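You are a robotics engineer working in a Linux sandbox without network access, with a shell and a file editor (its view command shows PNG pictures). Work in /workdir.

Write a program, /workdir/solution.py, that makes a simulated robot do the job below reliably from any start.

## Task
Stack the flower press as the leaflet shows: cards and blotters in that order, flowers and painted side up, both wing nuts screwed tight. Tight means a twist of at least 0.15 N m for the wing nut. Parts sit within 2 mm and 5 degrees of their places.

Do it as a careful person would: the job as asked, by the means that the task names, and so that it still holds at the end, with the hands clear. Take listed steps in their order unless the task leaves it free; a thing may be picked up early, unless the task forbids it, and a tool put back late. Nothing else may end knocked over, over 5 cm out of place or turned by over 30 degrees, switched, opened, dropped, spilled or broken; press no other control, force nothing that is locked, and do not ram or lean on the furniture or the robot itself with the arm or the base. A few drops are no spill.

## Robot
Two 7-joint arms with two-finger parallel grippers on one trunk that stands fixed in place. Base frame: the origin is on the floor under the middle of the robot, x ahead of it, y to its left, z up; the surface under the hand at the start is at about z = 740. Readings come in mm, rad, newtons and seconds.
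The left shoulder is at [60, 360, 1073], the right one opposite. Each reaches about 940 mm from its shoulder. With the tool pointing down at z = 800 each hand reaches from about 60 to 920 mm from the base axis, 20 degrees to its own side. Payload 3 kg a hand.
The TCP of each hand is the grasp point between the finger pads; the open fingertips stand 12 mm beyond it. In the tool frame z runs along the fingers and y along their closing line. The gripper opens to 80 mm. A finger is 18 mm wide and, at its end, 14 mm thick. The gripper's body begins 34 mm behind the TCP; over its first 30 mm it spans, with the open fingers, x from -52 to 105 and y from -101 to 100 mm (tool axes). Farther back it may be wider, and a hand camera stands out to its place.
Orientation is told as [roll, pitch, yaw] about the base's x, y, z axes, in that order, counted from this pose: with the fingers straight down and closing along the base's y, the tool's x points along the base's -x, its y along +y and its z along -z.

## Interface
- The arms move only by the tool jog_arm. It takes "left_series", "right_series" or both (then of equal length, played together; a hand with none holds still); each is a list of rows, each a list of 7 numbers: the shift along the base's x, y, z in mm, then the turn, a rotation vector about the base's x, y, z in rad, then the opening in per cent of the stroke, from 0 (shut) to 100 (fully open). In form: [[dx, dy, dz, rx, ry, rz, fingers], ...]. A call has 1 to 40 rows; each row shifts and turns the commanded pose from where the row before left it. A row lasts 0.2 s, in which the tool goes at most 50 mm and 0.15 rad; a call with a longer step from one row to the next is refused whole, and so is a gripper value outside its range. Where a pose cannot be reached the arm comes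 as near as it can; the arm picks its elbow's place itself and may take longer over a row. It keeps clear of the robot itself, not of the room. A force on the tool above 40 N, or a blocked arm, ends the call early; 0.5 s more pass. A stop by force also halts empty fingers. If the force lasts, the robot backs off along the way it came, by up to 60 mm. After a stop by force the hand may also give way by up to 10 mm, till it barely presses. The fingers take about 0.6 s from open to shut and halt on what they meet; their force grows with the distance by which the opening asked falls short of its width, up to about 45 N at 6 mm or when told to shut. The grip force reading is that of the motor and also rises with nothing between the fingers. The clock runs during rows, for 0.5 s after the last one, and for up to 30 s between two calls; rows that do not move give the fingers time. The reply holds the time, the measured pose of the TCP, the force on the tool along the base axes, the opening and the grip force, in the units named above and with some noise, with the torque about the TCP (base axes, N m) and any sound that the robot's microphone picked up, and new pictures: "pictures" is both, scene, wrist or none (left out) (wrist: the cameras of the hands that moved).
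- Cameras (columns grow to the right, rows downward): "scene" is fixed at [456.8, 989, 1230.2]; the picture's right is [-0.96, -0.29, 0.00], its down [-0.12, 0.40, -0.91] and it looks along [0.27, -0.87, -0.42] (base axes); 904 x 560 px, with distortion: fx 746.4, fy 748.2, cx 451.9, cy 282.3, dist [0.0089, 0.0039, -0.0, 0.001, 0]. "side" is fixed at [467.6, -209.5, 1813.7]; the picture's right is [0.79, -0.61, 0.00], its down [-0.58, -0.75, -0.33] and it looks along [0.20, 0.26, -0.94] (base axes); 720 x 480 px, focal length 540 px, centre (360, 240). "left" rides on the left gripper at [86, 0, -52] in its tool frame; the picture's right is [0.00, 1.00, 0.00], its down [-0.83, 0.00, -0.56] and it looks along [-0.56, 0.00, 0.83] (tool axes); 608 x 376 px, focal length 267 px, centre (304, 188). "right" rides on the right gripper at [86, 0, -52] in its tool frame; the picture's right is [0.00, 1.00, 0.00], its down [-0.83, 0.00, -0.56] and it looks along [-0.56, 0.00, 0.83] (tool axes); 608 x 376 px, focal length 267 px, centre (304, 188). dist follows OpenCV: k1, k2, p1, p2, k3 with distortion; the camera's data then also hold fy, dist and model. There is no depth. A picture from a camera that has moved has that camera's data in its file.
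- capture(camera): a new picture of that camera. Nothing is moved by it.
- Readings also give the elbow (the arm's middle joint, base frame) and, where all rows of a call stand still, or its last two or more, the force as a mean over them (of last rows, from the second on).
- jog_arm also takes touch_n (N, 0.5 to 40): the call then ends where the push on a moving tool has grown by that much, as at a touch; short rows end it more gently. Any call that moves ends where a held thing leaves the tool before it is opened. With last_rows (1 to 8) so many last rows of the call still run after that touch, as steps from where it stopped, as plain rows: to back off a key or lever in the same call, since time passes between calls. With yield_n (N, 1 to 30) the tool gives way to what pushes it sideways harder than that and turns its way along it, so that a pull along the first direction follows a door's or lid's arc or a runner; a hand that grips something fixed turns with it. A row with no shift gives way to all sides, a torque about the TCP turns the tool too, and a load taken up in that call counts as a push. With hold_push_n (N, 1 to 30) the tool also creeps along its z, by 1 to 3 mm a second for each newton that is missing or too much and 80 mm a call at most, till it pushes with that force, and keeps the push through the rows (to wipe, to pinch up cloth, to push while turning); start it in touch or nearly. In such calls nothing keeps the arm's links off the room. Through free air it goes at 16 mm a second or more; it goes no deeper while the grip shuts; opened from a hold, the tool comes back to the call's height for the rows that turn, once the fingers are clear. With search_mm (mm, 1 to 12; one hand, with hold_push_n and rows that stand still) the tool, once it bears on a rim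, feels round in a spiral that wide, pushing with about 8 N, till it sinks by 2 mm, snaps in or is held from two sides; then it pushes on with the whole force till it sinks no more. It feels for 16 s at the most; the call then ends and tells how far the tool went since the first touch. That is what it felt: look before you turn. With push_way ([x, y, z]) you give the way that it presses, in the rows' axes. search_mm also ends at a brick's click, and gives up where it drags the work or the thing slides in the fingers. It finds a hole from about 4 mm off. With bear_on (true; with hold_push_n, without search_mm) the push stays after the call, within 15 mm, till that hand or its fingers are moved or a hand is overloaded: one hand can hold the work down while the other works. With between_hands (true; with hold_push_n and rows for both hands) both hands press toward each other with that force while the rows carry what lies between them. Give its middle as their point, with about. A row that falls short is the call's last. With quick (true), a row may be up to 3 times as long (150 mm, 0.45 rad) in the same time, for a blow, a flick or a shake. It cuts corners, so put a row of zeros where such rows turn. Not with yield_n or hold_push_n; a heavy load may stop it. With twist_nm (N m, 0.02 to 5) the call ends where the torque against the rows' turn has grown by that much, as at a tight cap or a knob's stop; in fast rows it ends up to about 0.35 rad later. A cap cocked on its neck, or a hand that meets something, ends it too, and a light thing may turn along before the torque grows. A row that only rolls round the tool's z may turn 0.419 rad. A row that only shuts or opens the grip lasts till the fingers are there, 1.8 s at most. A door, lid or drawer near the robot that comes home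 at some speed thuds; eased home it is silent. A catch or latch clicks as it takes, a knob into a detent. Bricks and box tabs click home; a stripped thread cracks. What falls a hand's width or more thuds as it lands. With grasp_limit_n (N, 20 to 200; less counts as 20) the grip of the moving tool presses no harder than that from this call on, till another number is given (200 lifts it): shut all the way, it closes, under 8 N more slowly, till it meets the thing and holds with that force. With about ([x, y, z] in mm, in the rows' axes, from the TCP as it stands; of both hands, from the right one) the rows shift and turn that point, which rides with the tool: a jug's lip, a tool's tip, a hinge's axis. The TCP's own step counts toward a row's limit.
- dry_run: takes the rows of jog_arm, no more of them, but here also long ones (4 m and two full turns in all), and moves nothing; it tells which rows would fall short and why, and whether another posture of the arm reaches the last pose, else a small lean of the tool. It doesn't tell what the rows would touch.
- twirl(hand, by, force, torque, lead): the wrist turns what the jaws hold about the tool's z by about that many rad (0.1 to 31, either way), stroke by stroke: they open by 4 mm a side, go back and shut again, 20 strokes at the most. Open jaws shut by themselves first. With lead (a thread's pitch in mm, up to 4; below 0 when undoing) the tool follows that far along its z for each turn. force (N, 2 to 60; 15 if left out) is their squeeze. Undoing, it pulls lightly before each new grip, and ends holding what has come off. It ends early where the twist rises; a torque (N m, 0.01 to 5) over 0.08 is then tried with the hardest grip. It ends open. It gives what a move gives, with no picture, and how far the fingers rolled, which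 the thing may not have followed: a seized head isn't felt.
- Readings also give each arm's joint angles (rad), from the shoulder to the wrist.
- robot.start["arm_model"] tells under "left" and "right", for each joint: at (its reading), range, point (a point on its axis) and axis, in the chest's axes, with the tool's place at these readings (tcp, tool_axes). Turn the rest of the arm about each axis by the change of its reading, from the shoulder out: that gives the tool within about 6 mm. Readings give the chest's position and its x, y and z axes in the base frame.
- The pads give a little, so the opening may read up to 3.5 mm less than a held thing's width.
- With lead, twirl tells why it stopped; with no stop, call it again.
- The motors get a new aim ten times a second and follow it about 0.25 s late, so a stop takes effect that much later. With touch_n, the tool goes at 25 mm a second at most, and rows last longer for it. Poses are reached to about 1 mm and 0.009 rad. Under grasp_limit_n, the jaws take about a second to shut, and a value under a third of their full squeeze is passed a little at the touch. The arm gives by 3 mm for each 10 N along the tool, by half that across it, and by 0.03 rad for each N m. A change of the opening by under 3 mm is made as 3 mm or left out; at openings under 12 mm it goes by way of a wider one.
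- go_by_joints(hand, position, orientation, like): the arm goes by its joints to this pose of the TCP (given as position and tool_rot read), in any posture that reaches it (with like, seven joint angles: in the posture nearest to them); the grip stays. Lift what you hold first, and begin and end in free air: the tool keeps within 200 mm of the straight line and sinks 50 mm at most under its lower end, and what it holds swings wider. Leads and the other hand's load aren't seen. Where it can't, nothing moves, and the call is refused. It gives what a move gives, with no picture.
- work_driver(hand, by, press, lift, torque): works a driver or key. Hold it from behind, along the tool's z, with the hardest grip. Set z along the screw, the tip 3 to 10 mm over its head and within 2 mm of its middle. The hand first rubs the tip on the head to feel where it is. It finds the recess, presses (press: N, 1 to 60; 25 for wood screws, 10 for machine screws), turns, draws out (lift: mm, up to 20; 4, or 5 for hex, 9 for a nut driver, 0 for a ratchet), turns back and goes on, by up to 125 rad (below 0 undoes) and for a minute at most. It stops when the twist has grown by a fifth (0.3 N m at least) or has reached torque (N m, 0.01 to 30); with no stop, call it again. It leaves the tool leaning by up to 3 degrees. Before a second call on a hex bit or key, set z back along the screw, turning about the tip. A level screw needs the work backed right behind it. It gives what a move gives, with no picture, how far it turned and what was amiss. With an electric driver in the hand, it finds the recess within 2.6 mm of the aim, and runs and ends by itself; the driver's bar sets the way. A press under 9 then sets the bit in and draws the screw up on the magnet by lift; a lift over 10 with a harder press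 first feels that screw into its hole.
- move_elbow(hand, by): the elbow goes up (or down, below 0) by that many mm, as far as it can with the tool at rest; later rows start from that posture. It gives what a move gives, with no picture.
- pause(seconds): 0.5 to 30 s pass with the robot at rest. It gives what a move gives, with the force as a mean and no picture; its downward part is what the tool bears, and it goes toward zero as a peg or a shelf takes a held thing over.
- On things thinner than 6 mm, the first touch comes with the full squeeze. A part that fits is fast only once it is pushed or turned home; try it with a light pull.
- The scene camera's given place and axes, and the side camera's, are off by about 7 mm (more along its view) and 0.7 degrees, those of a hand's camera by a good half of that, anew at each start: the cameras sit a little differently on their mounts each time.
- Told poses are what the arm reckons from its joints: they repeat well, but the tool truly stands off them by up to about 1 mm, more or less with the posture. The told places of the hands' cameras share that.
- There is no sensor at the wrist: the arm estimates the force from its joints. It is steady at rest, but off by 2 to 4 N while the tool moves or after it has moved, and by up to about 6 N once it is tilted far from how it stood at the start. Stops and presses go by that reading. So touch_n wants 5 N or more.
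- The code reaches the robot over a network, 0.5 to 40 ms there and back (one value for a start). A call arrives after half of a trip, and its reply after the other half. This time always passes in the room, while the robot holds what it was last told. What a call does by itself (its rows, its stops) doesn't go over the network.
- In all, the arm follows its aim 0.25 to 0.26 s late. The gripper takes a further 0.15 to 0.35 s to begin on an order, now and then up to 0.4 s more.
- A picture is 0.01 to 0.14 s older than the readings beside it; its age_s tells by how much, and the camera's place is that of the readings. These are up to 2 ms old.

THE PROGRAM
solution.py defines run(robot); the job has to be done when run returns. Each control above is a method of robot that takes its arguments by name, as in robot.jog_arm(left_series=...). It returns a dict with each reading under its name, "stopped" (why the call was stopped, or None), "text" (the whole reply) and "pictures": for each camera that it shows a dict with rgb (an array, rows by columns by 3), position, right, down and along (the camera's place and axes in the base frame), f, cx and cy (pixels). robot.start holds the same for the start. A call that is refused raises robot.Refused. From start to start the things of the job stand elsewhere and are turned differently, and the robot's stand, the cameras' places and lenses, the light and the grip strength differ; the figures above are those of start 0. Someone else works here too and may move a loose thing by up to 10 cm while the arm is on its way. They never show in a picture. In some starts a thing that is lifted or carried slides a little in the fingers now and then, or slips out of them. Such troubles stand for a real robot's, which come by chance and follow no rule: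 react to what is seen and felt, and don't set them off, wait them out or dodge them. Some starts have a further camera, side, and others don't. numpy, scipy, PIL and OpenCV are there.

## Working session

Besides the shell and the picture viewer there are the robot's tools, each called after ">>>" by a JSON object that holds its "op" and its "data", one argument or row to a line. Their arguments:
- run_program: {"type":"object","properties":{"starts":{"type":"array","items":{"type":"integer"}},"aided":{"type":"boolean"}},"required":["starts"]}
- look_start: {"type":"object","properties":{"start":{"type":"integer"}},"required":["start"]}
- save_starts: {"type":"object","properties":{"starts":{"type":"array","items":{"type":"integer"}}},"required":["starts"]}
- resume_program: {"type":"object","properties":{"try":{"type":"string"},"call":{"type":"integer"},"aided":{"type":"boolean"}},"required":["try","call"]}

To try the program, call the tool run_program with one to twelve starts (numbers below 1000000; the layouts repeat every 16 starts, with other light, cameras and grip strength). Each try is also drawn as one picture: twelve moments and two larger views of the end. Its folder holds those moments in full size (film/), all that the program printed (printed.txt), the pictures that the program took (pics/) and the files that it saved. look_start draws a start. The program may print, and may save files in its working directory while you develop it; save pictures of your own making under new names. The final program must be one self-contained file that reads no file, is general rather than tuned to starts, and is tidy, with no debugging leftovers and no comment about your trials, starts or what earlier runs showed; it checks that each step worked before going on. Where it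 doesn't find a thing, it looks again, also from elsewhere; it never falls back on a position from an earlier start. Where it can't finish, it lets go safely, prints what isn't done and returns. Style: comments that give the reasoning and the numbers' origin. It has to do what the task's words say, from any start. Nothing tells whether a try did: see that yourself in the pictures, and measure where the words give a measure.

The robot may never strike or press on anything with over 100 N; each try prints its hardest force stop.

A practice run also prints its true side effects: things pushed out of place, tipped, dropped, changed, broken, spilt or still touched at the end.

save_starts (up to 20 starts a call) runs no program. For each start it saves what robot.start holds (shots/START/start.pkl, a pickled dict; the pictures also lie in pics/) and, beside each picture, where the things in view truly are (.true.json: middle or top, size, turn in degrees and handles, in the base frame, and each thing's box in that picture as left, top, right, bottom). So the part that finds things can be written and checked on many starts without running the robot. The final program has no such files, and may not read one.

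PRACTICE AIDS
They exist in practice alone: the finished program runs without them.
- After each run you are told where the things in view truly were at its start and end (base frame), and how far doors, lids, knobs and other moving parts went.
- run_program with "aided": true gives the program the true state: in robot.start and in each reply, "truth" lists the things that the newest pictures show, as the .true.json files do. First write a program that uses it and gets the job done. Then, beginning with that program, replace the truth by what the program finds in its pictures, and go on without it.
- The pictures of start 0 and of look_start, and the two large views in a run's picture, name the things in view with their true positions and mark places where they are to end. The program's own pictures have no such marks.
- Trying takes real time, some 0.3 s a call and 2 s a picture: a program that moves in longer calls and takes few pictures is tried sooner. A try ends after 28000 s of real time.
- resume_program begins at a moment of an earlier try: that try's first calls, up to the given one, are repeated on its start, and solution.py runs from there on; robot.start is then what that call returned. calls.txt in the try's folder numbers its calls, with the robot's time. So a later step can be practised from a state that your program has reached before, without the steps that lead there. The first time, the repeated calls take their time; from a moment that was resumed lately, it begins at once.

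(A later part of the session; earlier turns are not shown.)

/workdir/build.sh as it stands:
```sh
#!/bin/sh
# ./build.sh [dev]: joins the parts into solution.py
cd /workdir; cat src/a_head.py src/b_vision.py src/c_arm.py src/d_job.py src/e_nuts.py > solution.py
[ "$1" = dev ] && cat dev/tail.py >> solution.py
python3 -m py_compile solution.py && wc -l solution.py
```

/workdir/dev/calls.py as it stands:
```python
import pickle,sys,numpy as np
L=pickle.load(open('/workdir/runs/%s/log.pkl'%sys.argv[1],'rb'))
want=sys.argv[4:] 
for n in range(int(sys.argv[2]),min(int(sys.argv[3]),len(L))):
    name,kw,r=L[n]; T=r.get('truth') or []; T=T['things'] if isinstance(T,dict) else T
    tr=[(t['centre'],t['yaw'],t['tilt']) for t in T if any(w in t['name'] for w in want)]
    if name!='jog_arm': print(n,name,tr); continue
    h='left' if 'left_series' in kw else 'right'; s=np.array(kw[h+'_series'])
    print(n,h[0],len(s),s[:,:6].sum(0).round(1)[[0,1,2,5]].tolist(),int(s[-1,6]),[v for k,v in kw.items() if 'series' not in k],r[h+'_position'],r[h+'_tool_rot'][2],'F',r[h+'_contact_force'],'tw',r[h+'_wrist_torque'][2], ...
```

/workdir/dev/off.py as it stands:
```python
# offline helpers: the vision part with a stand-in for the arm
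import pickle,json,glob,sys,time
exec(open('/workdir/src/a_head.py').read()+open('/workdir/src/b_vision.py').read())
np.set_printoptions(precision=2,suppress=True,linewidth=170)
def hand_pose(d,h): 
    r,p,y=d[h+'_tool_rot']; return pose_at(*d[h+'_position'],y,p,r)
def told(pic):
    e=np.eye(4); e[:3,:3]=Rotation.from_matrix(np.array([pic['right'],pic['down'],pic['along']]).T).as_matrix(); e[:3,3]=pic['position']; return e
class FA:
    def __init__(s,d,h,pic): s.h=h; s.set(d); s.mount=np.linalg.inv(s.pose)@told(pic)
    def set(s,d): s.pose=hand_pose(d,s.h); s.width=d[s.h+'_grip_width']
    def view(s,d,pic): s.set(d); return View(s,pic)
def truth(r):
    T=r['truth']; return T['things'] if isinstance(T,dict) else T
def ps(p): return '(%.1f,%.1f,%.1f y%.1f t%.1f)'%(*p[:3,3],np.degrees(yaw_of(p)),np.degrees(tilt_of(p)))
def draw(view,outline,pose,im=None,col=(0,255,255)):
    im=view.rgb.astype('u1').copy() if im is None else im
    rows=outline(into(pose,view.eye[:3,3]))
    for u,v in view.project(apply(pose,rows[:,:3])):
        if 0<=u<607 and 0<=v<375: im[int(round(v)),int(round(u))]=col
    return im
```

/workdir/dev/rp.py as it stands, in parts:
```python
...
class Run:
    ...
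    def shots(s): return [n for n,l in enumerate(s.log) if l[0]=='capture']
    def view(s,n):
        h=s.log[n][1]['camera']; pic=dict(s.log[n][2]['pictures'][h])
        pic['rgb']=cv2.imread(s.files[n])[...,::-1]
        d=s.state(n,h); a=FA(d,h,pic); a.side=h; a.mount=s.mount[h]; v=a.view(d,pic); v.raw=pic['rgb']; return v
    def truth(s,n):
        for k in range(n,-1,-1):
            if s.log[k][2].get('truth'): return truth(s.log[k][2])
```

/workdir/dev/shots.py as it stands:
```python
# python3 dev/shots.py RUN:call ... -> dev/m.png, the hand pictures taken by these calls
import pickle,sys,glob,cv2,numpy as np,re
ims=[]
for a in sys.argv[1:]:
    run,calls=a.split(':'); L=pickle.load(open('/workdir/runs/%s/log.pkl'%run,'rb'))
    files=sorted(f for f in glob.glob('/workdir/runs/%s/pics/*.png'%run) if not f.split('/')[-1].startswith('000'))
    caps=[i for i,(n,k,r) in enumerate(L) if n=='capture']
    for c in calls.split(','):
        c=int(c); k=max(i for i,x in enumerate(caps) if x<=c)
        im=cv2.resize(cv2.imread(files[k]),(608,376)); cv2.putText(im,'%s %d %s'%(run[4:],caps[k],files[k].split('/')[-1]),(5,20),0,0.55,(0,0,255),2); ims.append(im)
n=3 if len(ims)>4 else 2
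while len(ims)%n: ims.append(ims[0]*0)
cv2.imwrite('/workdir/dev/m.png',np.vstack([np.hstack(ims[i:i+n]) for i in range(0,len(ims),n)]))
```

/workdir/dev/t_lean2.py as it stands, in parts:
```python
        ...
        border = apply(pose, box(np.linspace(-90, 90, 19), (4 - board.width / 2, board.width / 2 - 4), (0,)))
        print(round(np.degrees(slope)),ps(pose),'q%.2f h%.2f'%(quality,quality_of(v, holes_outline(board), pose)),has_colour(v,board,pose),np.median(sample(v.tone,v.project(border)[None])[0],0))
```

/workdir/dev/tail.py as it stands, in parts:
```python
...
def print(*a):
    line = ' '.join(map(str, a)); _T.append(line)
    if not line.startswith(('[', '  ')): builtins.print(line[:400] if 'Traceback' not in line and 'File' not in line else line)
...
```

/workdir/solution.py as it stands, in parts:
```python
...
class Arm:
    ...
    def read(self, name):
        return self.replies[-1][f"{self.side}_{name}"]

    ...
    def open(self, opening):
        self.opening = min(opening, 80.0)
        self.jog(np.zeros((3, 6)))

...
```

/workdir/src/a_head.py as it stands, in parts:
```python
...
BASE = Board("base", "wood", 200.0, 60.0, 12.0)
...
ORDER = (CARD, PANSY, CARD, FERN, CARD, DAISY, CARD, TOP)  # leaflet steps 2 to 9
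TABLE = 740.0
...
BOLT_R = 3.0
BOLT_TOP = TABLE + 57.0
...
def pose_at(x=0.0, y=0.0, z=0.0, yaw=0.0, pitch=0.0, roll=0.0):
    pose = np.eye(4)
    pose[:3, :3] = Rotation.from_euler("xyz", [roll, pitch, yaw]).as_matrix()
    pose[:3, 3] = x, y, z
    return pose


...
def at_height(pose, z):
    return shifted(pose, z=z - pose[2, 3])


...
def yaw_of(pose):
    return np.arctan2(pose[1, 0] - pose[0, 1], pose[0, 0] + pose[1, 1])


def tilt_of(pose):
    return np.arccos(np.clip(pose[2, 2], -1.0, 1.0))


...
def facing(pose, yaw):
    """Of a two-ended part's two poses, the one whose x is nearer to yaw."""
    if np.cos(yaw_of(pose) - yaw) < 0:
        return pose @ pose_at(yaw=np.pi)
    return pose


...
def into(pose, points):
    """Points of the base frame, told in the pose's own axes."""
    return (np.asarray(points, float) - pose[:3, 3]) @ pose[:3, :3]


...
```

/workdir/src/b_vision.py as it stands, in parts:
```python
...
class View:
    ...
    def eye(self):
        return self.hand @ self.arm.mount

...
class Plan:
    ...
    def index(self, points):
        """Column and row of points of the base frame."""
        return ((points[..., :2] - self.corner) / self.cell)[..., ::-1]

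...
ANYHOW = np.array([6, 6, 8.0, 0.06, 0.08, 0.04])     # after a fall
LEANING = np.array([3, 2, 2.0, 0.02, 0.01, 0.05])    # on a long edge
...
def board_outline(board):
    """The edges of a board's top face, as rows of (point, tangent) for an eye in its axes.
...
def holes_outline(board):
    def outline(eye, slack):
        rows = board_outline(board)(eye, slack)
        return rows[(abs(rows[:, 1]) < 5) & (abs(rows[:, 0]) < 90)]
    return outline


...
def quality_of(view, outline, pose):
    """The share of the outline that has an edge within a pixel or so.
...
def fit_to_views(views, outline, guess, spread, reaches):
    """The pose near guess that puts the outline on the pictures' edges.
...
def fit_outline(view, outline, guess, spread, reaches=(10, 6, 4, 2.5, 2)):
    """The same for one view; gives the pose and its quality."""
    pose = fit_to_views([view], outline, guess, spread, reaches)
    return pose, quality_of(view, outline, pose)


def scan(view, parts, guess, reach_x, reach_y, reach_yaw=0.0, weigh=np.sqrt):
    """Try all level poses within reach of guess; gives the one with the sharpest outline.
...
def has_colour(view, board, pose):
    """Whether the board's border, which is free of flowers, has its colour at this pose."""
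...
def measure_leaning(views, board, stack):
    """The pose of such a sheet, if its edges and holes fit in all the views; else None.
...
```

```bash
cd /workdir && cat > dev/t_lean4.py <<'E'
from rp import *
def leaning_fits(view, board, stack):
    outline, half = board_outline(board), board.width / 2
    props = ((TABLE, half, stack[2, 3]), (stack[2, 3], BOLT_R, BOLT_TOP))
    for (floor, prop_y, prop_z), slope in product(props, np.radians(np.arange(20, 91, 5))):
        foot = prop_y + min((prop_z - floor) / np.tan(slope), board.width * np.cos(slope))
        pose = at_height(stack, floor) @ pose_at(y=foot, roll=-slope) @ pose_at(0, -half, board.thick)
        for reaches in ((0, 5, 0.03), (45, 0), (0, 3, 0.03)):
            pose = scan(view, [(outline, np.zeros(3))], pose, *reaches)
        pose, quality = fit_outline(view, outline, pose, SP, RE)
        score = quality + quality_of(view, holes_outline(board), pose) + 0.3 * has_colour(view, board, pose)
        propped = abs(tilt_of(pose) - slope) < PR
        if quality > 0.85 and score > 1.82 and propped:
            yield score, pose
for SP,RE,PR in ((LEANING*(2,2,2,3,4,2),(16,10,6,4,2.5,2),0.2),):
  for name,n,k in (('063_start15',215,3),('063_start8',336,5),('063_start8',169,3)):
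    R=Run(name); sh=R.shots(); board=ORDER[k-1]
    v1,v2=R.view(sh[sh.index(n)-1]),R.view(n); T=R.truth(n)
    b=[t for t in T if 'base' in t['name']][0]
    top=TABLE+sum(2.8 if x.thick==3 else x.thick for x in (BASE,*ORDER[:k-1]))
    stack=min((pose_at(*b['centre'][:2],top,np.radians(b['yaw'])+y) for y in (0,np.pi)),key=lambda s:-into(s,v1.eye[:3,3])[1])
    tr=[t for t in T if board.name in t['name'] and 10<t['tilt']<170]
    t=time.time(); p=measure_leaning([v1,v2],board,stack)
    print(name,[(t['centre'],t['yaw'],t['tilt']) for t in tr],p is not None and ps(p),'%.1fs'%(time.time()-t))
    for v in (v1,v2): print('   ',[(round(s,2),ps(p)) for s,p in sorted(leaning_fits(v,board,stack),key=lambda f:-f[0])[:2]])
E
grep "^DROP" runs/063_start8/trace.txt runs/063_start15/trace.txt; cd dev; python t_lean4.py 2>&1 | cut -c1-220
```

```text
runs/063_start8/trace.txt:DROP 48 1 card s1.0 d1 at [-3.0, -0.0] z799 yaw 2 tilt 0
runs/063_start8/trace.txt:DROP 102 2 pansy s1.0 d-2 at [3.0, -12.0] z781 yaw 0 tilt 63
runs/063_start8/trace.txt:DROP 161 3 card s1.0 d8 at [10.0, -38.0] z755 yaw 0 tilt 30
runs/063_start8/trace.txt:DROP 247 4 fern  s1.0 d12 at [-3.0, 43.0] z755 yaw 0 tilt 30
runs/063_start8/trace.txt:DROP 328 5 card s1.0 d5 at [3.0, -8.0] z792 yaw 2 tilt 53
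runs/063_start8/trace.txt:DROP 415 6 daisy s1.0 d20 at [-18.0, 50.0] z756 yaw 0 tilt 34
runs/063_start15/trace.txt:DROP 66 1 card s1.0 d19 at [-16.0, -35.0] z753 yaw 0 tilt 23
runs/063_start15/trace.txt:DROP 145 2 pansy s1.0 d1 at [19.0, -1.0] z782 yaw -1 tilt 15
runs/063_start15/trace.txt:DROP 207 3 card s1.0 d10 at [21.0, -11.0] z783 yaw -4 tilt 57
063_start15 [([656.0, -47.0, 783.0], -6.0, 57)] False 9.0s
    []
    []
063_start8 [([614.0, 64.0, 792.0], -102.0, 53)] False 10.8s
    [(np.float64(2.11), '(623.9,70.0,806.4 y-101.8 t52.2)')]
    []
063_start8 [([645.0, 64.0, 755.0], -104.0, 30)] (645.7,64.0,759.3 y-104.6 t19.9) 10.0s
    [(np.float64(2.19), '(647.9,66.3,764.8 y-103.9 t26.5)'), (np.float64(2.19), '(647.9,66.3,764.9 y-103.9 t26.7)')]
    [(np.float64(1.88), '(628.2,-18.4,800.3 y-111.9 t27.8)'), (np.float64(1.86), '(610.4,64.1,793.9 y-104.6 t71.4)')]
```

```bash
cd /workdir && cat > dev/t_lean5.py <<'E'
from rp import *
for name,n,k,tp in (('063_start15',215,3,57),('063_start8',336,5,53),('063_start8',169,3,30)):
    R=Run(name); sh=R.shots(); board=ORDER[k-1]
    v1,v2=R.view(sh[sh.index(n)-1]),R.view(n); T=R.truth(n)
    b=[t for t in T if 'base' in t['name']][0]
    top=TABLE+sum(2.8 if x.thick==3 else x.thick for x in (BASE,*ORDER[:k-1]))
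    stack=min((pose_at(*b['centre'][:2],top,np.radians(b['yaw'])+y) for y in (0,np.pi)),key=lambda s:-into(s,v1.eye[:3,3])[1])
    t=[t for t in T if board.name in t['name'] and 10<t['tilt']<170][0]
    true=facing(pose_at(*t['centre'],np.radians(t['yaw'])),yaw_of(stack))@pose_at(roll=-np.radians(t['tilt']))@pose_at(z=2)
    o=board_outline(board)
    Q=lambda p:' '.join('q%.2f h%.2f'%(quality_of(v,o,p),quality_of(v,holes_outline(board),p)) for v in (v1,v2))
    p=fit_to_views([v1,v2],o,true,ANYHOW,(8,6,4,2.5,2)); print(name,'true',ps(true),'fit',ps(p),Q(p))
    # all starts, fitted jointly
    half=27; res=[]; t0=time.time()
    for (floor, prop_y, prop_z), slope in product(((TABLE, half, top), (top, BOLT_R, BOLT_TOP)), np.radians(np.arange(20, 91, 5))):
        foot = prop_y + min((prop_z - floor) / np.tan(slope), board.width * np.cos(slope))
        pose = at_height(stack, floor) @ pose_at(y=foot, roll=-slope) @ pose_at(0, -half, board.thick)
        for reaches in ((0, 5, 0.03), (45, 0), (0, 3, 0.03)):
            pose = scan(v1, [(o, np.zeros(3))], pose, *reaches)
        pose=fit_to_views([v1,v2],o,pose,LEANING*(1,1,1,2,3,1),(16,10,6,4,2.5,2))
        res.append((min(quality_of(v,o,pose) for v in (v1,v2))+min(quality_of(v,holes_outline(board),pose) for v in (v1,v2)),round(np.degrees(slope)),ps(pose),Q(pose)))
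    for r in sorted(res)[::-1][:3]: print('    ',r[1:],'%.0fs'%(time.time()-t0))
E
cd dev; python t_lean5.py 2>&1 | cut -c1-220
```

```text
063_start15 true (656.2,-45.3,784.1 y-6.0 t57.0) fit (656.2,-43.9,781.2 y-3.0 t56.9) q0.65 h0.67 q0.72 h0.77
     (60, '(654.8,-28.7,757.0 y-1.4 t101.6)', 'q0.76 h0.96 q0.75 h0.92') 5s
     (65, '(658.1,-28.9,756.9 y-0.6 t101.9)', 'q0.74 h1.00 q0.85 h0.92') 5s
     (40, '(655.2,-27.6,760.1 y-4.0 t90.5)', 'q0.73 h0.92 q0.88 h1.00') 5s
063_start8 true (615.6,63.7,793.2 y-102.0 t53.0) fit (616.4,63.6,795.2 y-101.8 t40.8) q0.75 h1.00 q0.57 h0.85
     (90, '(614.7,63.1,793.2 y-101.3 t53.5)', 'q0.91 h0.92 q1.00 h1.00') 5s
     (55, '(632.1,59.3,763.8 y-105.0 t91.4)', 'q0.89 h0.92 q0.85 h0.77') 5s
     (90, '(631.7,58.4,763.0 y-105.2 t91.9)', 'q0.88 h0.92 q0.82 h0.77') 5s
063_start8 true (646.0,63.8,756.7 y-104.0 t30.0) fit (645.8,64.0,759.3 y-104.6 t20.3) q0.87 h0.96 q0.93 h0.96
     (25, '(645.8,64.0,759.2 y-104.6 t19.9)', 'q0.88 h0.96 q0.92 h1.00') 4s
     (30, '(645.8,64.0,759.2 y-104.6 t20.0)', 'q0.87 h0.96 q0.95 h1.00') 4s
     (45, '(645.8,64.1,759.3 y-104.6 t20.2)', 'q0.86 h0.96 q0.93 h0.96') 4s
```

```bash
cd /workdir && awk 'length>110' src/*.py; ./build.sh dev; cat dev/x11.py >> solution.py; echo "_SEED='c'; _WHICH=(1,2,3,4,6,8); _FOOL=(); _SHARE=lambda r: min(1, r.uniform(0.1, 1.15))" >> solution.py; python -c "import ast;ast.parse(open('solution.py').read())"
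```

```text
2039 solution.py
```

>>> {"op": "run_program", "data": {
  "starts": [4,11,15,2,9,13],
  "aided": true
}}

```text
start 4: the program ran to its end; ended at 663 s after 461 calls; force stops 0; side effects: none; picture: runs/065_start4/film.png
truly, at the start (base frame, mm): press base middle [703.0, 131.0, 768.0], turned -69.0 degrees; press card middle [633.0, 431.0, 756.0], turned -103.0 degrees; pansy blotter middle [812.0, -190.0, 755.0], turned -99.0 degrees; press card middle [718.0, 414.0, 756.0], turned -102.0 degrees; fern blotter middle [643.0, -158.0, 755.0], turned -100.0 degrees; press card middle [802.0, 398.0, 756.0], turned -101.0 degrees; daisy blotter middle [727.0, -174.0, 755.0], turned -102.0 degrees; press card middle [886.0, 381.0, 756.0], turned -100.0 degrees; top board middle [896.0, -207.0, 759.0], turned -101.0 degrees; wing nut middle [573.0, 117.0, 750.0], turned -22.0 degrees; wing nut middle [662.0, -11.0, 750.0], turned 54.0 degrees; drying rest middle [769.0, -182.0, 747.0], turned -101.0 degrees; drying rest middle [760.0, 406.0, 747.0], turned -101.0 degrees
truly, at the end (base frame, mm): press base middle [643.0, 121.0, 768.0], turned -69.0 degrees; press card middle [643.0, 122.0, 754.0], turned -69.0 degrees; pansy blotter middle [643.0, 121.0, 757.0], turned -69.0 degrees; press card middle [643.0, 121.0, 761.0], turned -69.0 degrees; fern blotter middle [643.0, 121.0, 764.0], turned -69.0 degrees; press card middle [643.0, 121.0, 767.0], turned -69.0 degrees; daisy blotter middle [642.0, 122.0, 771.0], turned -69.0 degrees; press card middle [642.0, 122.0, 774.0], turned -69.0 degrees; top board middle [642.0, 121.0, 781.0], turned -69.0 degrees; wing nut middle [573.0, 117.0, 750.0], turned -22.0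 degrees; wing nut middle [662.0, -11.0, 750.0], turned 54.0 degrees
DROP 65 1 card s0.7 d-18 at [80.0, -15.0] z777 yaw -9 tilt 61
DROP 131 2 pansy s0.1 d7 at [-292.0, -35.0] z757 yaw -24 tilt 4
DROP 184 3 card s0.7 d11 at [73.0, -61.0] z753 yaw -10 tilt 14
DROP 232 4 fern  s0.3 d-1 at [-179.0, 68.0] z758 yaw -21 tilt 4
DROP 306 6 daisy s0.3 d5 at [-221.0, 23.0] z754 yaw -24 tilt 7
DROP 406 8 top b s0.7 d-1 at [-118.0, -38.0] z763 yaw -24 tilt 45
END t=663 calls=462

start 11: the program ran to its end; ended at 909 s after 571 calls; force stops 6, the hardest at 40 N; side effects: none; picture: runs/065_start11/film.png
truly, at the start (base frame, mm): press base middle [674.0, -75.0, 768.0], turned -171.0 degrees; press card middle [494.0, 329.0, 756.0], turned -97.0 degrees; pansy blotter middle [669.0, -263.0, 755.0], turned -91.0 degrees; press card middle [580.0, 321.0, 756.0], turned -96.0 degrees; fern blotter middle [497.0, -257.0, 755.0], turned -91.0 degrees; press card middle [666.0, 313.0, 756.0], turned -95.0 degrees; daisy blotter middle [583.0, -260.0, 755.0], turned -93.0 degrees; press card middle [751.0, 305.0, 756.0], turned -94.0 degrees; top board middle [755.0, -267.0, 759.0], turned -92.0 degrees; wing nut middle [614.0, 48.0, 750.0], turned -51.0 degrees; wing nut middle [672.0, 75.0, 750.0], turned -146.0 degrees; drying rest middle [623.0, 317.0, 747.0], turned -95.0 degrees; drying rest middle [626.0, -262.0, 747.0], turned -92.0 degrees
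truly, at the end (base frame, mm): press base middle [675.0, -75.0, 768.0], turned -171.0 degrees; press card middle [676.0, -75.0, 754.0], turned 10.0 degrees; pansy blotter middle [676.0, -75.0, 757.0], turned -170.0 degrees; press card middle [675.0, -75.0, 761.0], turned 9.0 degrees; fern blotter middle [676.0, -75.0, 764.0], turned -171.0 degrees; press card middle [676.0, -74.0, 768.0], turned 9.0 degrees; daisy blotter middle [676.0, -74.0, 771.0], turned -171.0 degrees; press card middle [676.0, -74.0, 775.0], turned 9.0 degrees; top board middle [697.0, -154.0, 745.0], turned -172.0 degrees; wing nut middle [614.0, 48.0, 750.0], turned -51.0 degrees; wing nut middle [672.0, 75.0, 750.0], turned -146.0 degrees; drying rest middle [623.0, 317.0, 747.0], turned -95.0 degrees; drying rest middle [627.0, -262.0, 747.0], turned -92.0 degrees
DROP 53 1 card s0.1 d-3 at [-102.0, 372.0] z756 yaw 87 tilt 6
DROP 108 2 pansy s0.3 d6 at [-20.0, -127.0] z755 yaw 57 tilt 8
DROP 156 3 card s0.8 d-27 at [13.0, 58.0] z754 yaw -17 tilt 13
DROP 211 4 fern  s0.3 d-0 at [-155.0, -107.0] z757 yaw 57 tilt 3
DROP 282 6 daisy s0.3 d0 at [-83.0, -116.0] z757 yaw 55 tilt 9
DROP 359 8 top b s0.9 d-22 at [31.0, -55.0] z757 yaw -0 tilt 28
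Trying again to lay the top board: it slipped out of the fingers.
Trying again to lay the top board: the top board can't be got at.
Trying again to lay the top board: the fingers missed the top board.
Trying again to lay the top board: the fingers missed the top board.
Trying again to lay the top board: the fingers missed the top board.
Trying again to lay the top board: the fingers missed the top board.
TROUBLE could not lay the top board
END t=908 calls=572

start 15: the program ran to its end; ended at 802 s after 510 calls; force stops 0; side effects: none; picture: runs/065_start15/film.png
truly, at the start (base frame, mm): press base middle [749.0, -27.0, 768.0], turned -2.0 degrees; press card middle [507.0, 256.0, 756.0], turned -92.0 degrees; pansy blotter middle [722.0, -259.0, 755.0], turned -80.0 degrees; press card middle [593.0, 254.0, 756.0], turned -91.0 degrees; fern blotter middle [552.0, -285.0, 755.0], turned -80.0 degrees; press card middle [679.0, 253.0, 756.0], turned -90.0 degrees; daisy blotter middle [637.0, -272.0, 755.0], turned -82.0 degrees; press card middle [765.0, 251.0, 756.0], turned -89.0 degrees; top board middle [807.0, -246.0, 759.0], turned -81.0 degrees; wing nut middle [836.0, 126.0, 750.0], turned 58.0 degrees; wing nut middle [581.0, 22.0, 750.0], turned 34.0 degrees; drying rest middle [680.0, -266.0, 747.0], turned -81.0 degrees; drying rest middle [636.0, 253.0, 747.0], turned -91.0 degrees
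truly, at the end (base frame, mm): press base middle [667.0, -57.0, 768.0], turned -1.0 degrees; press card middle [667.0, -57.0, 754.0], turned -1.0 degrees; pansy blotter middle [667.0, -57.0, 757.0], turned 179.0 degrees; press card middle [668.0, -56.0, 761.0], turned -1.0 degrees; fern blotter middle [667.0, -56.0, 764.0], turned 179.0 degrees; press card middle [667.0, -56.0, 767.0], turned -1.0 degrees; daisy blotter middle [667.0, -57.0, 771.0], turned 179.0 degrees; press card middle [666.0, -56.0, 774.0], turned -1.0 degrees; top board middle [667.0, -57.0, 781.0], turned 179.0 degrees; wing nut middle [836.0, 126.0, 750.0], turned 58.0 degrees; wing nut middle [581.0, 22.0, 750.0], turned 34.0 degrees; drying rest middle [637.0, 253.0, 747.0], turned -91.0 degrees; drying rest middle [680.0, -265.0, 747.0], turned -81.0 degrees
DROP 69 1 card s0.9 d10 at [29.0, -36.0] z758 yaw -9 tilt 3
Trying again to lay the pansy blotter: it slipped out of the fingers.
DROP 148 2 pansy s0.3 d4 at [-38.0, 135.0] z754 yaw 70 tilt 8
DROP 197 3 card s0.1 d9 at [69.0, -257.0] z756 yaw -74 tilt 0
DROP 245 4 fern  s0.6 d-14 at [40.0, 94.0] z761 yaw 38 tilt 4
DROP 320 6 daisy s0.9 d-14 at [-0.0, 52.0] z751 yaw 1 tilt 21
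Trying again to lay the daisy blotter: it hangs askew in the fingers.
DROP 443 8 top b s0.8 d-18 at [-56.0, 73.0] z745 yaw 9 tilt 0
Trying again to lay the top board: the fingers missed the top board.
END t=802 calls=511

start 2: the program ran to its end; ended at 807 s after 515 calls; force stops 0; side effects: none; picture: runs/065_start2/film.png
truly, at the start (base frame, mm): press base middle [707.0, 98.0, 768.0], turned 11.0 degrees; press card middle [516.0, 374.0, 756.0], turned -85.0 degrees; pansy blotter middle [689.0, -137.0, 755.0], turned -100.0 degrees; press card middle [602.0, 384.0, 756.0], turned -84.0 degrees; fern blotter middle [520.0, -103.0, 755.0], turned -101.0 degrees; press card middle [687.0, 394.0, 756.0], turned -83.0 degrees; daisy blotter middle [605.0, -120.0, 755.0], turned -103.0 degrees; press card middle [773.0, 404.0, 756.0], turned -82.0 degrees; top board middle [773.0, -154.0, 759.0], turned -102.0 degrees; wing nut middle [662.0, 237.0, 750.0], turned 176.0 degrees; wing nut middle [539.0, 154.0, 750.0], turned 93.0 degrees; drying rest middle [647.0, -129.0, 747.0], turned -102.0 degrees; drying rest middle [645.0, 389.0, 747.0], turned -83.0 degrees; leaflet middle [965.0, 73.0, 873.0], turned -83.0 degrees
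truly, at the end (base frame, mm): press base middle [681.0, 79.0, 768.0], turned 11.0 degrees; press card middle [682.0, 79.0, 754.0], turned 11.0 degrees; pansy blotter middle [682.0, 79.0, 757.0], turned -169.0 degrees; press card middle [682.0, 80.0, 761.0], turned 11.0 degrees; fern blotter middle [682.0, 80.0, 764.0], turned -169.0 degrees; press card middle [682.0, 80.0, 767.0], turned 11.0 degrees; daisy blotter middle [682.0, 79.0, 771.0], turned -169.0 degrees; press card middle [681.0, 79.0, 774.0], turned 11.0 degrees; top board middle [682.0, 79.0, 781.0], turned -169.0 degrees; wing nut middle [662.0, 237.0, 750.0], turned 176.0 degrees; wing nut middle [539.0, 154.0, 750.0], turned 93.0 degrees; drying rest middle [645.0, 389.0, 747.0], turned -83.0 degrees; drying rest middle [645.0, -129.0, 747.0], turned -101.0 degrees
DROP 65 1 card s0.8 d-4 at [-13.0, 46.0] z751 yaw -14 tilt 10
Trying again to lay the card: it slipped out of the fingers.
DROP 127 2 pansy s0.7 d24 at [-17.0, -46.0] z758 yaw 18 tilt 0
DROP 186 3 card s1.0 d-6 at [-14.0, -57.0] z748 yaw 1 tilt 167
DROP 279 4 fern  s0.2 d-27 at [-168.0, -131.0] z755 yaw 60 tilt 0
DROP 356 6 daisy s0.9 d11 at [-0.0, -45.0] z758 yaw -0 tilt 38
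DROP 468 8 top b s0.6 d-8 at [27.0, -95.0] z752 yaw 14 tilt 5
END t=807 calls=516

start 9: the program ran to its end; ended at 782 s after 489 calls; force stops 0; side effects: none; picture: runs/065_start9/film.png
truly, at the start (base frame, mm): press base middle [644.0, 153.0, 768.0], turned 20.0 degrees; press card middle [529.0, 371.0, 756.0], turned -96.0 degrees; pansy blotter middle [699.0, -153.0, 755.0], turned -86.0 degrees; press card middle [615.0, 365.0, 756.0], turned -95.0 degrees; fern blotter middle [527.0, -160.0, 755.0], turned -86.0 degrees; press card middle [700.0, 358.0, 756.0], turned -94.0 degrees; daisy blotter middle [613.0, -156.0, 755.0], turned -88.0 degrees; press card middle [786.0, 352.0, 756.0], turned -93.0 degrees; top board middle [785.0, -149.0, 759.0], turned -87.0 degrees; wing nut middle [791.0, 120.0, 750.0], turned 180.0 degrees; wing nut middle [654.0, -18.0, 750.0], turned -128.0 degrees; drying rest middle [656.0, -155.0, 747.0], turned -87.0 degrees; drying rest middle [657.0, 362.0, 747.0], turned -94.0 degrees
truly, at the end (base frame, mm): press base middle [623.0, 146.0, 768.0], turned 20.0 degrees; press card middle [622.0, 146.0, 754.0], turned 20.0 degrees; pansy blotter middle [622.0, 145.0, 757.0], turned -159.0 degrees; press card middle [623.0, 145.0, 761.0], turned 20.0 degrees; fern blotter middle [623.0, 146.0, 764.0], turned -160.0 degrees; press card middle [623.0, 145.0, 767.0], turned 20.0 degrees; daisy blotter middle [623.0, 146.0, 771.0], turned -160.0 degrees; press card middle [622.0, 145.0, 774.0], turned 20.0 degrees; top board middle [622.0, 145.0, 781.0], turned -160.0 degrees; wing nut middle [791.0, 120.0, 750.0], turned 180.0 degrees; wing nut middle [654.0, -18.0, 750.0], turned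 -128.0 degrees; drying rest middle [657.0, 362.0, 747.0], turned -95.0 degrees; drying rest middle [656.0, -155.0, 747.0], turned -87.0 degrees
DROP 65 1 card s0.1 d-0 at [-3.0, 212.0] z758 yaw 79 tilt 3
DROP 114 2 pansy s1.0 d-4 at [-0.0, -14.0] z780 yaw 0 tilt 59
Trying again to lay the card: it slipped out of the fingers.
DROP 189 3 card s0.6 d-8 at [46.0, 87.0] z752 yaw -33 tilt 22
DROP 257 4 fern  s0.8 d-15 at [-20.0, -72.0] z741 yaw 3 tilt 0
DROP 357 6 daisy s1.0 d9 at [-18.0, -21.0] z771 yaw 11 tilt 0
Trying again to lay the daisy blotter: the right hand has met something.
DROP 452 8 top b s0.4 d15 at [39.0, -195.0] z753 yaw 45 tilt 5
END t=782 calls=490

start 13: the program ran to its end; ended at 836 s after 552 calls; force stops 0; side effects: none; picture: runs/065_start13/film.png
truly, at the start (base frame, mm): press base middle [547.0, 71.0, 768.0], turned -128.0 degrees; press card middle [508.0, 316.0, 756.0], turned -102.0 degrees; pansy blotter middle [796.0, -224.0, 755.0], turned -97.0 degrees; press card middle [592.0, 300.0, 756.0], turned -101.0 degrees; fern blotter middle [625.0, -200.0, 755.0], turned -97.0 degrees; press card middle [677.0, 285.0, 756.0], turned -100.0 degrees; daisy blotter middle [710.0, -212.0, 755.0], turned -99.0 degrees; press card middle [762.0, 270.0, 756.0], turned -99.0 degrees; top board middle [881.0, -237.0, 759.0], turned -98.0 degrees; wing nut middle [693.0, 13.0, 750.0], turned -117.0 degrees; wing nut middle [729.0, -68.0, 750.0], turned 101.0 degrees; drying rest middle [635.0, 293.0, 747.0], turned -100.0 degrees; leaflet middle [960.0, 137.0, 873.0], turned -90.0 degrees; drying rest middle [753.0, -218.0, 747.0], turned -98.0 degrees
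truly, at the end (base frame, mm): press base middle [546.0, 71.0, 768.0], turned -128.0 degrees; press card middle [545.0, 71.0, 754.0], turned -128.0 degrees; pansy blotter middle [545.0, 71.0, 757.0], turned -128.0 degrees; press card middle [546.0, 71.0, 761.0], turned -128.0 degrees; fern blotter middle [546.0, 71.0, 764.0], turned -128.0 degrees; press card middle [545.0, 71.0, 767.0], turned -128.0 degrees; daisy blotter middle [547.0, 71.0, 771.0], turned -128.0 degrees; press card middle [547.0, 71.0, 774.0], turned -128.0 degrees; top board middle [546.0, 71.0, 781.0], turned 52.0 degrees; wing nut middle [693.0, 13.0, 750.0], turned -117.0 degrees; wing nut middle [729.0, -68.0, 750.0], turned 101.0 degrees; drying rest middle [636.0, 293.0, 747.0], turned -100.0 degrees
DROP 50 1 card s0.8 d27 at [28.0, 21.0] z754 yaw 11 tilt 0
DROP 114 2 pansy s0.6 d27 at [-39.0, -120.0] z741 yaw 8 tilt 0
DROP 166 3 card s0.2 d0 at [184.0, 94.0] z756 yaw 23 tilt 0
DROP 204 4 fern  s0.3 d10 at [-120.0, -152.0] z751 yaw 24 tilt 22
Trying again to lay the fern blotter: the fingers missed the fern blotter.
DROP 313 6 daisy s1.0 d-6 at [-3.0, -43.0] z759 yaw 0 tilt 41
DROP 450 8 top b s1.0 d-1 at [7.0, -79.0] z745 yaw 2 tilt 180
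Trying again to lay the top board: it lay face down, and has been turned over.
END t=836 calls=553
```

```bash
cd /workdir; grep -v "free_grips" runs/065_start11/trace.txt | grep -A70 "DROP 359" | cut -c1-120; grep -c . runs/065_start11/trace.txt; python - <<'E'
import pickle,numpy as np
L=pickle.load(open('runs/065_start11/log.pkl','rb'))
for n,(name,kw,r) in enumerate(L):
    if r.get('stopped') and 'touch' not in r['stopped']: print(n,r['stopped'][:150])
print([n for n,l in enumerate(L) if l[0]=='go_by_joints'])
E
```

```text
DROP 359 8 top b s0.9 d-22 at [31.0, -55.0] z757 yaw -0 tilt 28
[369 t558] find_leaning (712.4,-125.3,762.2 y-170.8 t27.7) [ 30. -57. -35.]
[377 t582] drag_clear (747.7,-160.7,750.0 y-170.8 t0.0) lean 0.0
[379 t584] measure_board top board (721.3,-131.8,750.3 y9.1 t0.1)
[381 t585] measure_board top board (721.6,-131.9,750.2 y9.2 t0.1)
[388 t600] drag_clear (764.9,-156.9,750.0 y9.2 t0.0) lean 0.0
[390 t602] measure_board top board (739.8,-142.7,750.9 y9.6 t0.2)
[392 t603] measure_board top board (739.6,-142.7,754.5 y9.6 t6.6)
[400 t620] drag_clear (691.3,-155.6,750.0 y9.6 t0.0) lean 0.0
[408 t634] find_leaning False
[410 t643] measure_board top board (703.1,-151.8,752.1 y9.6 t1.0)
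[412 t644] measure_board top board (703.5,-152.0,752.2 y9.7 t1.2)
Trying again to lay the top board: it slipped out of the fingers.
[428 t669] find_leaning False
[430 t678] measure_board top board (702.4,-148.6,752.7 y8.2 t1.2)
[437 t689] drag_clear (752.4,-148.6,750.0 y8.2 t0.0) lean 0.0
[439 t691] measure_board top board (705.9,-147.8,753.1 y8.0 t1.4)
[441 t694] measure_board top board (705.8,-147.7,753.3 y8.1 t1.7)
[448 t706] drag_clear (755.8,-147.7,750.0 y8.1 t0.0) lean 0.0
[450 t708] measure_board top board (709.3,-147.4,753.2 y8.1 t1.6)
[452 t710] measure_board top board (709.5,-147.3,753.2 y8.0 t1.7)
[459 t722] drag_clear (759.5,-147.3,750.0 y8.0 t0.0) lean 0.0
[461 t724] measure_board top board (711.7,-147.3,752.9 y8.0 t1.3)
[463 t726] measure_board top board (711.8,-147.1,753.3 y8.1 t1.9)
[470 t740] drag_clear (761.8,-147.1,750.0 y8.1 t0.0) lean 0.0
[472 t742] measure_board top board (722.3,-147.1,753.0 y8.1 t0.8)
[474 t743] measure_board top board (723.5,-146.5,753.2 y8.1 t1.6)
[482 t758] drag_clear (675.2,-159.4,750.0 y8.1 t0.0) lean 0.0
Trying again to lay the top board: the top board can't be got at.
[491 t772] find_leaning False
[493 t781] measure_board top board (686.1,-156.5,752.7 y8.3 t1.2)
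[495 t782] measure_board top board (686.4,-156.4,753.0 y8.2 t1.7)
Trying again to lay the top board: the fingers missed the top board.
[509 t804] find_leaning False
[511 t811] measure_board top board (686.4,-156.4,753.0 y8.3 t1.8)
[518 t824] drag_clear (734.7,-143.4,750.0 y8.3 t0.0) lean 0.0
[520 t826] measure_board top board (687.2,-154.7,755.8 y8.2 t0.9)
[522 t828] measure_board top board (691.6,-154.9,753.5 y8.2 t1.6)
Trying again to lay the top board: the fingers missed the top board.
[535 t848] find_leaning False
[537 t855] measure_board top board (691.6,-154.8,753.5 y8.2 t1.7)
[544 t867] drag_clear (739.9,-141.9,750.0 y8.2 t0.0) lean 0.0
[546 t869] measure_board top board (692.2,-153.2,755.7 y8.2 t1.1)
[548 t871] measure_board top board (696.1,-153.4,753.3 y8.2 t1.8)
Trying again to lay the top board: the fingers missed the top board.
[562 t892] find_leaning False
[564 t899] measure_board top board (696.1,-153.2,753.5 y8.2 t1.7)
Trying again to lay the top board: the fingers missed the top board.
TROUBLE could not lay the top board
END t=908 calls=572
384
114 stopped in row 6 (right hand): the force on the tool changed by as much as was asked; the commanded pose now lies on the row's line, as far along as t
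176 stopped in row 4 (left hand): the force on the tool changed by as much as was asked; the commanded pose now lies on the row's line, as far along as th
288 stopped in row 7 (right hand): the force on the tool changed by as much as was asked; the commanded pose now lies on the row's line, as far along as t
374 stopped in row 8 (right hand): the force on the tool changed by as much as was asked; the commanded pose now lies on the row's line, as far along as t
416 stopped in row 6 (right hand): the force on the tool changed by as much as was asked; the commanded pose now lies on the row's line, as far along as t
418 stopped in row 2 (right hand): the held thing left the tool; the commanded pose is now the measured one
436 stopped in row 5 (right hand): the force on the tool passed its limit at 40 N (the readings are from after the stop); the commanded pose is now the me
447 stopped in row 6 (right hand): the force on the tool passed its limit at 40 N (the readings are from after the stop); the commanded pose is now the me
458 stopped in row 6 (right hand): the force on the tool passed its limit at 40 N (the readings are from after the stop); the commanded pose is now the me
469 stopped in row 17 (right hand): the force on the tool passed its limit at 40 N (the readings are from after the stop); the commanded pose is now the m
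498 stopped in row 5 (right hand): the force on the tool changed by as much as was asked; the commanded pose now lies on the row's line, as far along as t
517 stopped in row 11 (right hand): the force on the tool passed its limit at 40 N (the readings are from after the stop); the commanded pose is now the m
524 stopped in row 5 (right hand): the force on the tool changed by as much as was asked; the commanded pose now lies on the row's line, as far along as t
543 stopped in row 8 (right hand): the force on the tool passed its limit at 40 N (the readings are from after the stop); the commanded pose is now the me
551 stopped in row 5 (right hand): the force on the tool changed by as much as was asked; the commanded pose now lies on the row's line, as far along as t
566 stopped in row 5 (right hand): the force on the tool changed by as much as was asked; the commanded pose now lies on the row's line, as far along as t
[18, 31]
```

```bash
cd /workdir && python dev/calls.py 065_start11 412 420 "top b" | cut -c1-200; python dev/calls.py 065_start11 433 438 "top b" | cut -c1-200;  python dev/calls.py 065_start11 496 501 "top b" | cut -c1-200; python dev/shots.py 065_start11:381,392,412,495
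```

```text
412 capture [([704.0, -153.0, 745.0], -170.0, 0)]
413 r 4 [0.9, 0.2, -58.4, -0.0] 87 [] [692.4, -153.7, 777.3] 0.166 F [-0.1, -2.0, -0.3] tw 0.19 w 69.9  ([704, -153, 745], -170, 0)
414 r 2 [-0.6, -0.3, -0.8, 0.0] 87 [] [692.5, -153.9, 775.8] 0.166 F [0.4, -1.2, -0.2] tw 0.19 w 69.9  ([704, -153, 745], -170, 0)
415 r 2 [-0.7, -0.1, 0.7, 0.0] 87 [] [691.2, -154.1, 776.0] 0.175 F [0.7, -1.2, -1.0] tw 0.21 w 69.9  ([704, -153, 745], -170, 0)
416 r 6 [0.6, 0.1, -23.5, -0.0] 87 [6.0] [691.7, -154.2, 761.3] 0.169 F [1.1, -2.3, -0.9] tw 0.13 w 69.9 stopped in row 6 ( ([704, -153, 745], -170, 0)
417 r 3 [0.0, 0.0, 0.0, 0.0] 0 [20] [691.6, -154.1, 761.4] 0.169 F [0.8, -1.9, -1.1] tw 0.14 w 55.1  ([704, -152, 745], -170, 0)
418 r 7 [0.0, 0.0, 60.6, 0.0] 0 [] [691.6, -154.1, 777.9] 0.167 F [1.9, -2.3, -1.5] tw 0.07 w 42.6 stopped in row 2 ( ([704, -149, 745], -172, 0)
419 r 3 [0.0, 0.0, 0.0, 0.0] 70 [] [691.6, -154.0, 777.9] 0.168 F [2.1, -2.3, -1.5] tw 0.08 w 56.6  ([704, -149, 745], -172, 0)
433 r 9 [89.7, 0.7, -194.9, 1.1] 0 [] [702.4, -148.6, 834.7] 1.108 F [1.0, -2.0, -1.7] tw 0.09 w 0.0  ([704, -149, 745], -172, 0)
434 r 5 [-0.0, 0.3, -52.0, -0.0] 0 [] [702.6, -147.9, 782.2] 1.106 F [0.5, -0.6, -0.1] tw 0.22 w 0.0  ([704, -149, 745], -172, 0)
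435 r 10 [-0.2, -0.4, -22.2, -0.0] 0 [6.0] [702.7, -147.8, 761.9] 1.098 F [-0.4, -1.2, 2.6] tw 0.17 w 0.0  ([704, -149, 745], -172, 0)
436 r 20 [50.0, 0.0, 0.0, 0.0] 0 [7, [0, 0, -1]] [709.7, -146.9, 761.9] 1.1 F [0.2, -0.7, -1.3] tw 0.11 w 4.9 stopped in row 5 ( ([707, -148, 745], -172, 0)
437 r 5 [0.0, 0.0, 73.1, 0.0] 0 [] [709.2, -147.3, 834.6] 1.1 F [0.8, 0.2, -2.0] tw 0.14 w 0.0  ([707, -148, 745], -172, 0)
496 r 4 [-0.2, 0.2, -58.2, -0.0] 87 [] [674.1, -157.4, 777.5] 0.143 F [1.1, -1.3, 1.1] tw 0.24 w 69.9  ([688, -157, 745], -172, 0)
497 r 2 [0.6, -0.7, -0.4, 0.0] 87 [] [675.1, -157.9, 777.3] 0.143 F [0.9, -1.2, 0.8] tw 0.25 w 69.9  ([688, -157, 745], -172, 0)
498 r 7 [-0.4, -0.2, -24.2, 0.0] 87 [6.0] [674.6, -158.9, 766.8] 0.143 F [0.9, -1.5, 1.5] tw 0.22 w 69.9 stopped in row 5 ( ([688, -157, 745], -172, 0)
499 r 3 [0.0, 0.0, 0.0, 0.0] 0 [20] [674.7, -158.0, 766.5] 0.141 F [0.2, -1.8, 1.3] tw 0.18 w 0.0  ([688, -157, 745], -172, 0)
500 r 3 [0.0, 0.0, 0.0, 0.0] 17 [] [674.7, -158.0, 766.5] 0.141 F [0.2, -1.8, 1.2] tw 0.19 w 14.1  ([688, -157, 745], -172, 0)
```

View /workdir/dev/m.png

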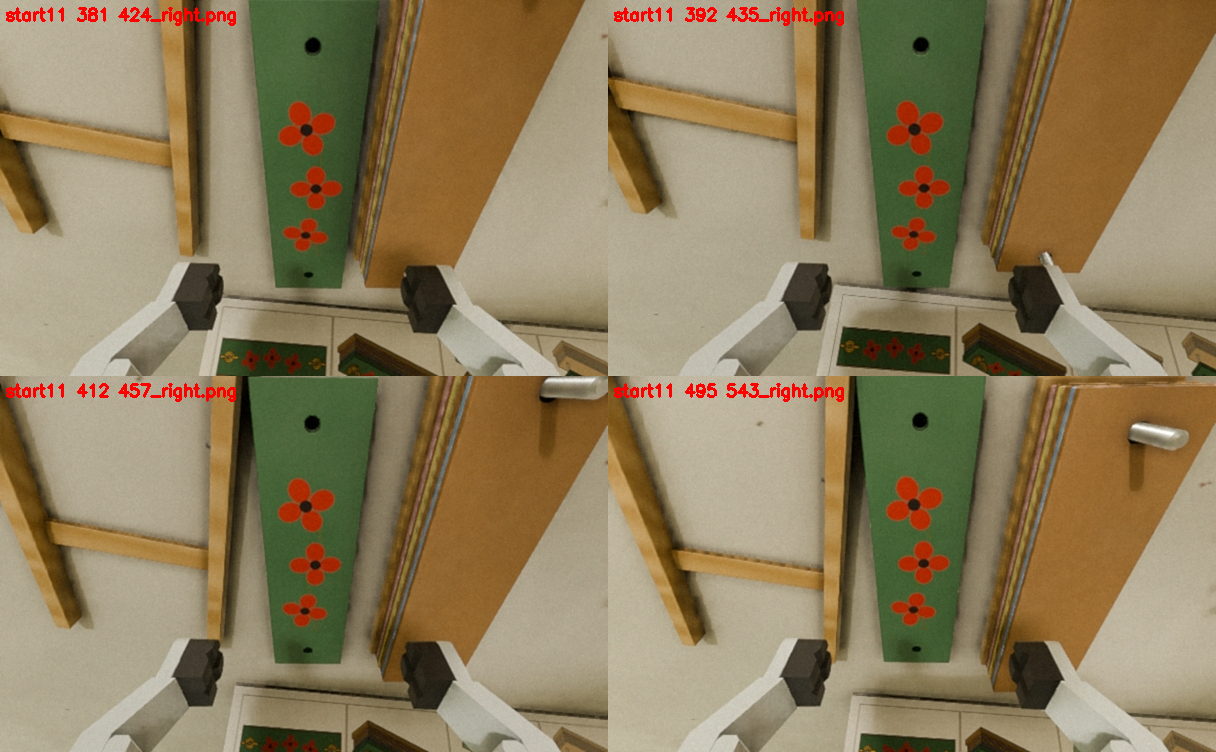

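```bash
cd /workdir && python - <<'E'
import pickle,numpy as np,glob,os
rows=[]
for d in sorted(glob.glob('runs/06[0-5]*')):
    f=d+'/log.pkl'
    if not os.path.exists(f): continue
    L=pickle.load(open(f,'rb'))
    for n,(name,kw,r) in enumerate(L):
        if name=='jog_arm' and 'hold_push_n' in kw and len(kw.get('left_series',kw.get('right_series')))==20:
            h='left' if 'left_series' in kw else 'right'; s=np.array(kw[h+'_series']); way=s[:,:2].sum(0)
            if np.linalg.norm(way)<30: continue
            p=L[n-1][2]; yaw=p[h+'_tool_rot'][2]; pos=np.array(p[h+'_position']); a=np.arctan2(way[1],way[0])
            bear=np.arctan2(pos[1]-(360 if h=='left' else -360),pos[0]-60)
            w=lambda x:round(np.degrees((x+np.pi)%(2*np.pi)-np.pi))
            rows.append((abs(w(a-yaw)),abs(w(a-bear)),d[5:],n,round(pos[2]),kw['hold_push_n'],'STOP '+r['stopped'][11:18] if r['stopped'] else '',r[h+'_grip_width'], round(np.linalg.norm(np.array(r[h+'_position'])[:2]-pos[:2]))))
print('to hand x, to bearing')
for r in sorted(rows): print(*r)
E
```

```text
to hand x, to bearing
13 28 063_start8 350 781 7  0.0 49
15 1 060_start13 181 775 6  0.0 52
15 61 062_start15 459 778 7  0.0 49
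29 74 065_start13 475 762 7  0.0 49
29 162 063_start14 138 772 7  0.0 47
30 88 062_start6 117 774 7  0.0 49
31 29 065_start2 222 756 7  0.0 50
44 89 062_start15 486 755 7  0.0 51
46 29 062_start10 232 756 7  0.0 51
46 31 065_start4 83 815 7  0.0 49
47 107 065_start2 390 756 7  0.0 49
48 3 065_start11 517 762 7 STOP row 11  1.1 21
48 3 065_start11 543 762 7 STOP row 8 ( 9.9 14
48 108 065_start9 278 755 7  0.0 51
56 34 063_start8 367 756 7  0.0 51
57 33 063_start4 158 755 7  0.0 50
58 45 060_start13 268 775 6  0.0 50
58 73 065_start13 351 755 7  0.0 50
58 103 063_start8 447 755 7  0.0 51
60 105 065_start2 289 769 7  0.0 50
62 17 062_start15 471 755 7  0.0 49
63 18 065_start11 436 762 7 STOP row 5 ( 4.9 7
63 18 065_start11 447 762 7 STOP row 6 ( 8.7 11
63 18 065_start11 458 762 7 STOP row 6 ( 0.0 9
63 18 065_start11 469 762 7 STOP row 17  9.9 38
63 41 060_start6 174 755 6  0.0 50
72 72 065_start4 419 774 7  0.0 49
73 27 062_start15 376 763 7  0.0 50
73 28 060_start13 279 755 6  0.0 49
74 104 063_start8 275 755 7  0.0 51
75 29 062_start15 362 763 7  0.0 49
75 63 060_start13 196 756 6  0.0 49
77 31 062_start15 353 764 7  0.0 49
78 32 062_start15 241 763 7  0.0 50
78 32 062_start15 263 763 7  0.0 49
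78 32 062_start15 309 763 7  0.0 49
79 19 065_start15 470 762 7  0.0 50
79 32 062_start15 286 763 7  0.0 49
80 36 062_start4 81 768 7  0.0 49
81 36 063_start11 230 756 7 STOP row 3 ( 9.9 2
87 13 063_start8 181 775 7  0.0 50
89 164 063_start14 168 762 7  0.2 48
90 46 063_start11 400 782 7  0.0 50
91 14 065_start13 336 785 7  0.0 51
92 48 062_start4 228 771 7  0.0 50
92 48 063_start15 81 768 7  0.0 48
92 93 062_start10 206 775 7  0.0 50
93 47 062_start15 333 763 7  0.0 49
94 49 065_start11 387 762 7  0.0 52
94 96 063_start14 524 784 7  0.0 48
95 36 062_start0 79 768 7  0.0 49
97 12 060_start13 290 755 6  0.0 50
97 51 063_start11 245 756 7  0.0 50
100 155 062_start10 312 778 7  0.0 52
102 33 065_start2 375 785 7  0.0 50
103 120 060_start7 200 775 6  0.0 49
104 59 063_start15 98 756 7  0.0 49
104 150 062_start15 229 763 7  0.0 49
104 150 062_start15 251 764 7  0.0 49
104 150 062_start15 276 763 7  0.0 50
104 150 062_start15 299 763 7  0.0 48
104 150 062_start15 323 763 7  0.0 48
105 151 062_start15 343 763 7  0.0 49
105 166 063_start8 262 778 7  0.0 49
106 152 062_start15 217 763 7  0.0 49
108 63 063_start14 315 774 7  0.0 50
108 102 062_start6 129 756 7  0.0 51
110 66 065_start11 375 788 7  0.0 50
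110 156 065_start13 216 769 7  0.0 48
119 17 065_start2 210 771 7  0.0 51
119 164 063_start8 434 785 7  0.0 50
120 75 063_start11 412 756 7  0.0 50
123 168 062_start15 395 758 7  0.0 47
124 94 062_start10 327 755 7  0.0 51
124 111 063_start14 236 776 7  0.0 48
124 167 065_start9 209 769 7  0.0 50
124 170 065_start13 228 769 7  0.0 49
125 115 062_start6 167 756 7  0.0 49
127 157 065_start15 349 755 7  0.0 49
127 173 063_start11 143 755 7  0.0 47
128 144 065_start15 338 782 7  0.0 51
129 146 063_start11 127 771 7  0.0 49
131 86 063_start11 429 756 7  0.0 51
132 71 063_start8 197 756 7  0.0 51
132 176 065_start11 398 762 7  0.0 47
137 62 063_start14 542 755 7  0.0 50
139 176 060_start13 301 755 6  0.0 49
140 95 063_start14 281 771 7  0.0 49
147 177 065_start11 480 762 7  0.0 48
150 78 060_start6 158 772 6  0.6 52
155 110 062_start0 179 756 7  0.0 48
158 112 062_start0 162 756 7  0.0 50
162 123 062_start15 205 775 7  0.0 48
169 116 060_start7 211 756 6  0.3 50
173 86 062_start0 146 771 7 STOP row 16  0.0 36
174 130 063_start11 218 775 7  0.0 47
```

```bash
cd /workdir && ./build.sh && grep -n -i -E "trial|practice|earlier|debug|truth|open\(['\"]|pickle|\bstart [0-9]|layout|seed" solution.py | head; awk 'length>110' solution.py; python -m pyflakes solution.py 2>&1 | head; python - <<'E'
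import ast,re
src=open('solution.py').read(); t=ast.parse(src)
names=[n.name for n in ast.walk(t) if isinstance(n,(ast.FunctionDef,ast.ClassDef))]
for n in t.body:
    if isinstance(n,ast.Assign):
        for x in ast.walk(n.targets[0]):
            if isinstance(x,ast.Name): names.append(x.id)
    if isinstance(n,(ast.Import,ast.ImportFrom)): names+=[a.asname or a.name for a in n.names]
print('unused:',[n for n in names if len(re.findall(r'\b'+n+r'\b',src))<2])
E
grep -n "print(" solution.py; cp solution.py dev/solution_066.py; md5sum solution.py
```

```text
1968 solution.py
python3.13: No module named pyflakes
unused: []
983:                print(f"Trying again to {what}: {why}.")
1961:        print("The press is stacked and both wing nuts are tight.")
1964:        print(f"Stopped: {why}.  Not done: {', '.join(left)}.")
1968:        print(f"The hand could not be taken away: {why}.")
8234733481feef5b37e3e0c8367d28d9  solution.py
```

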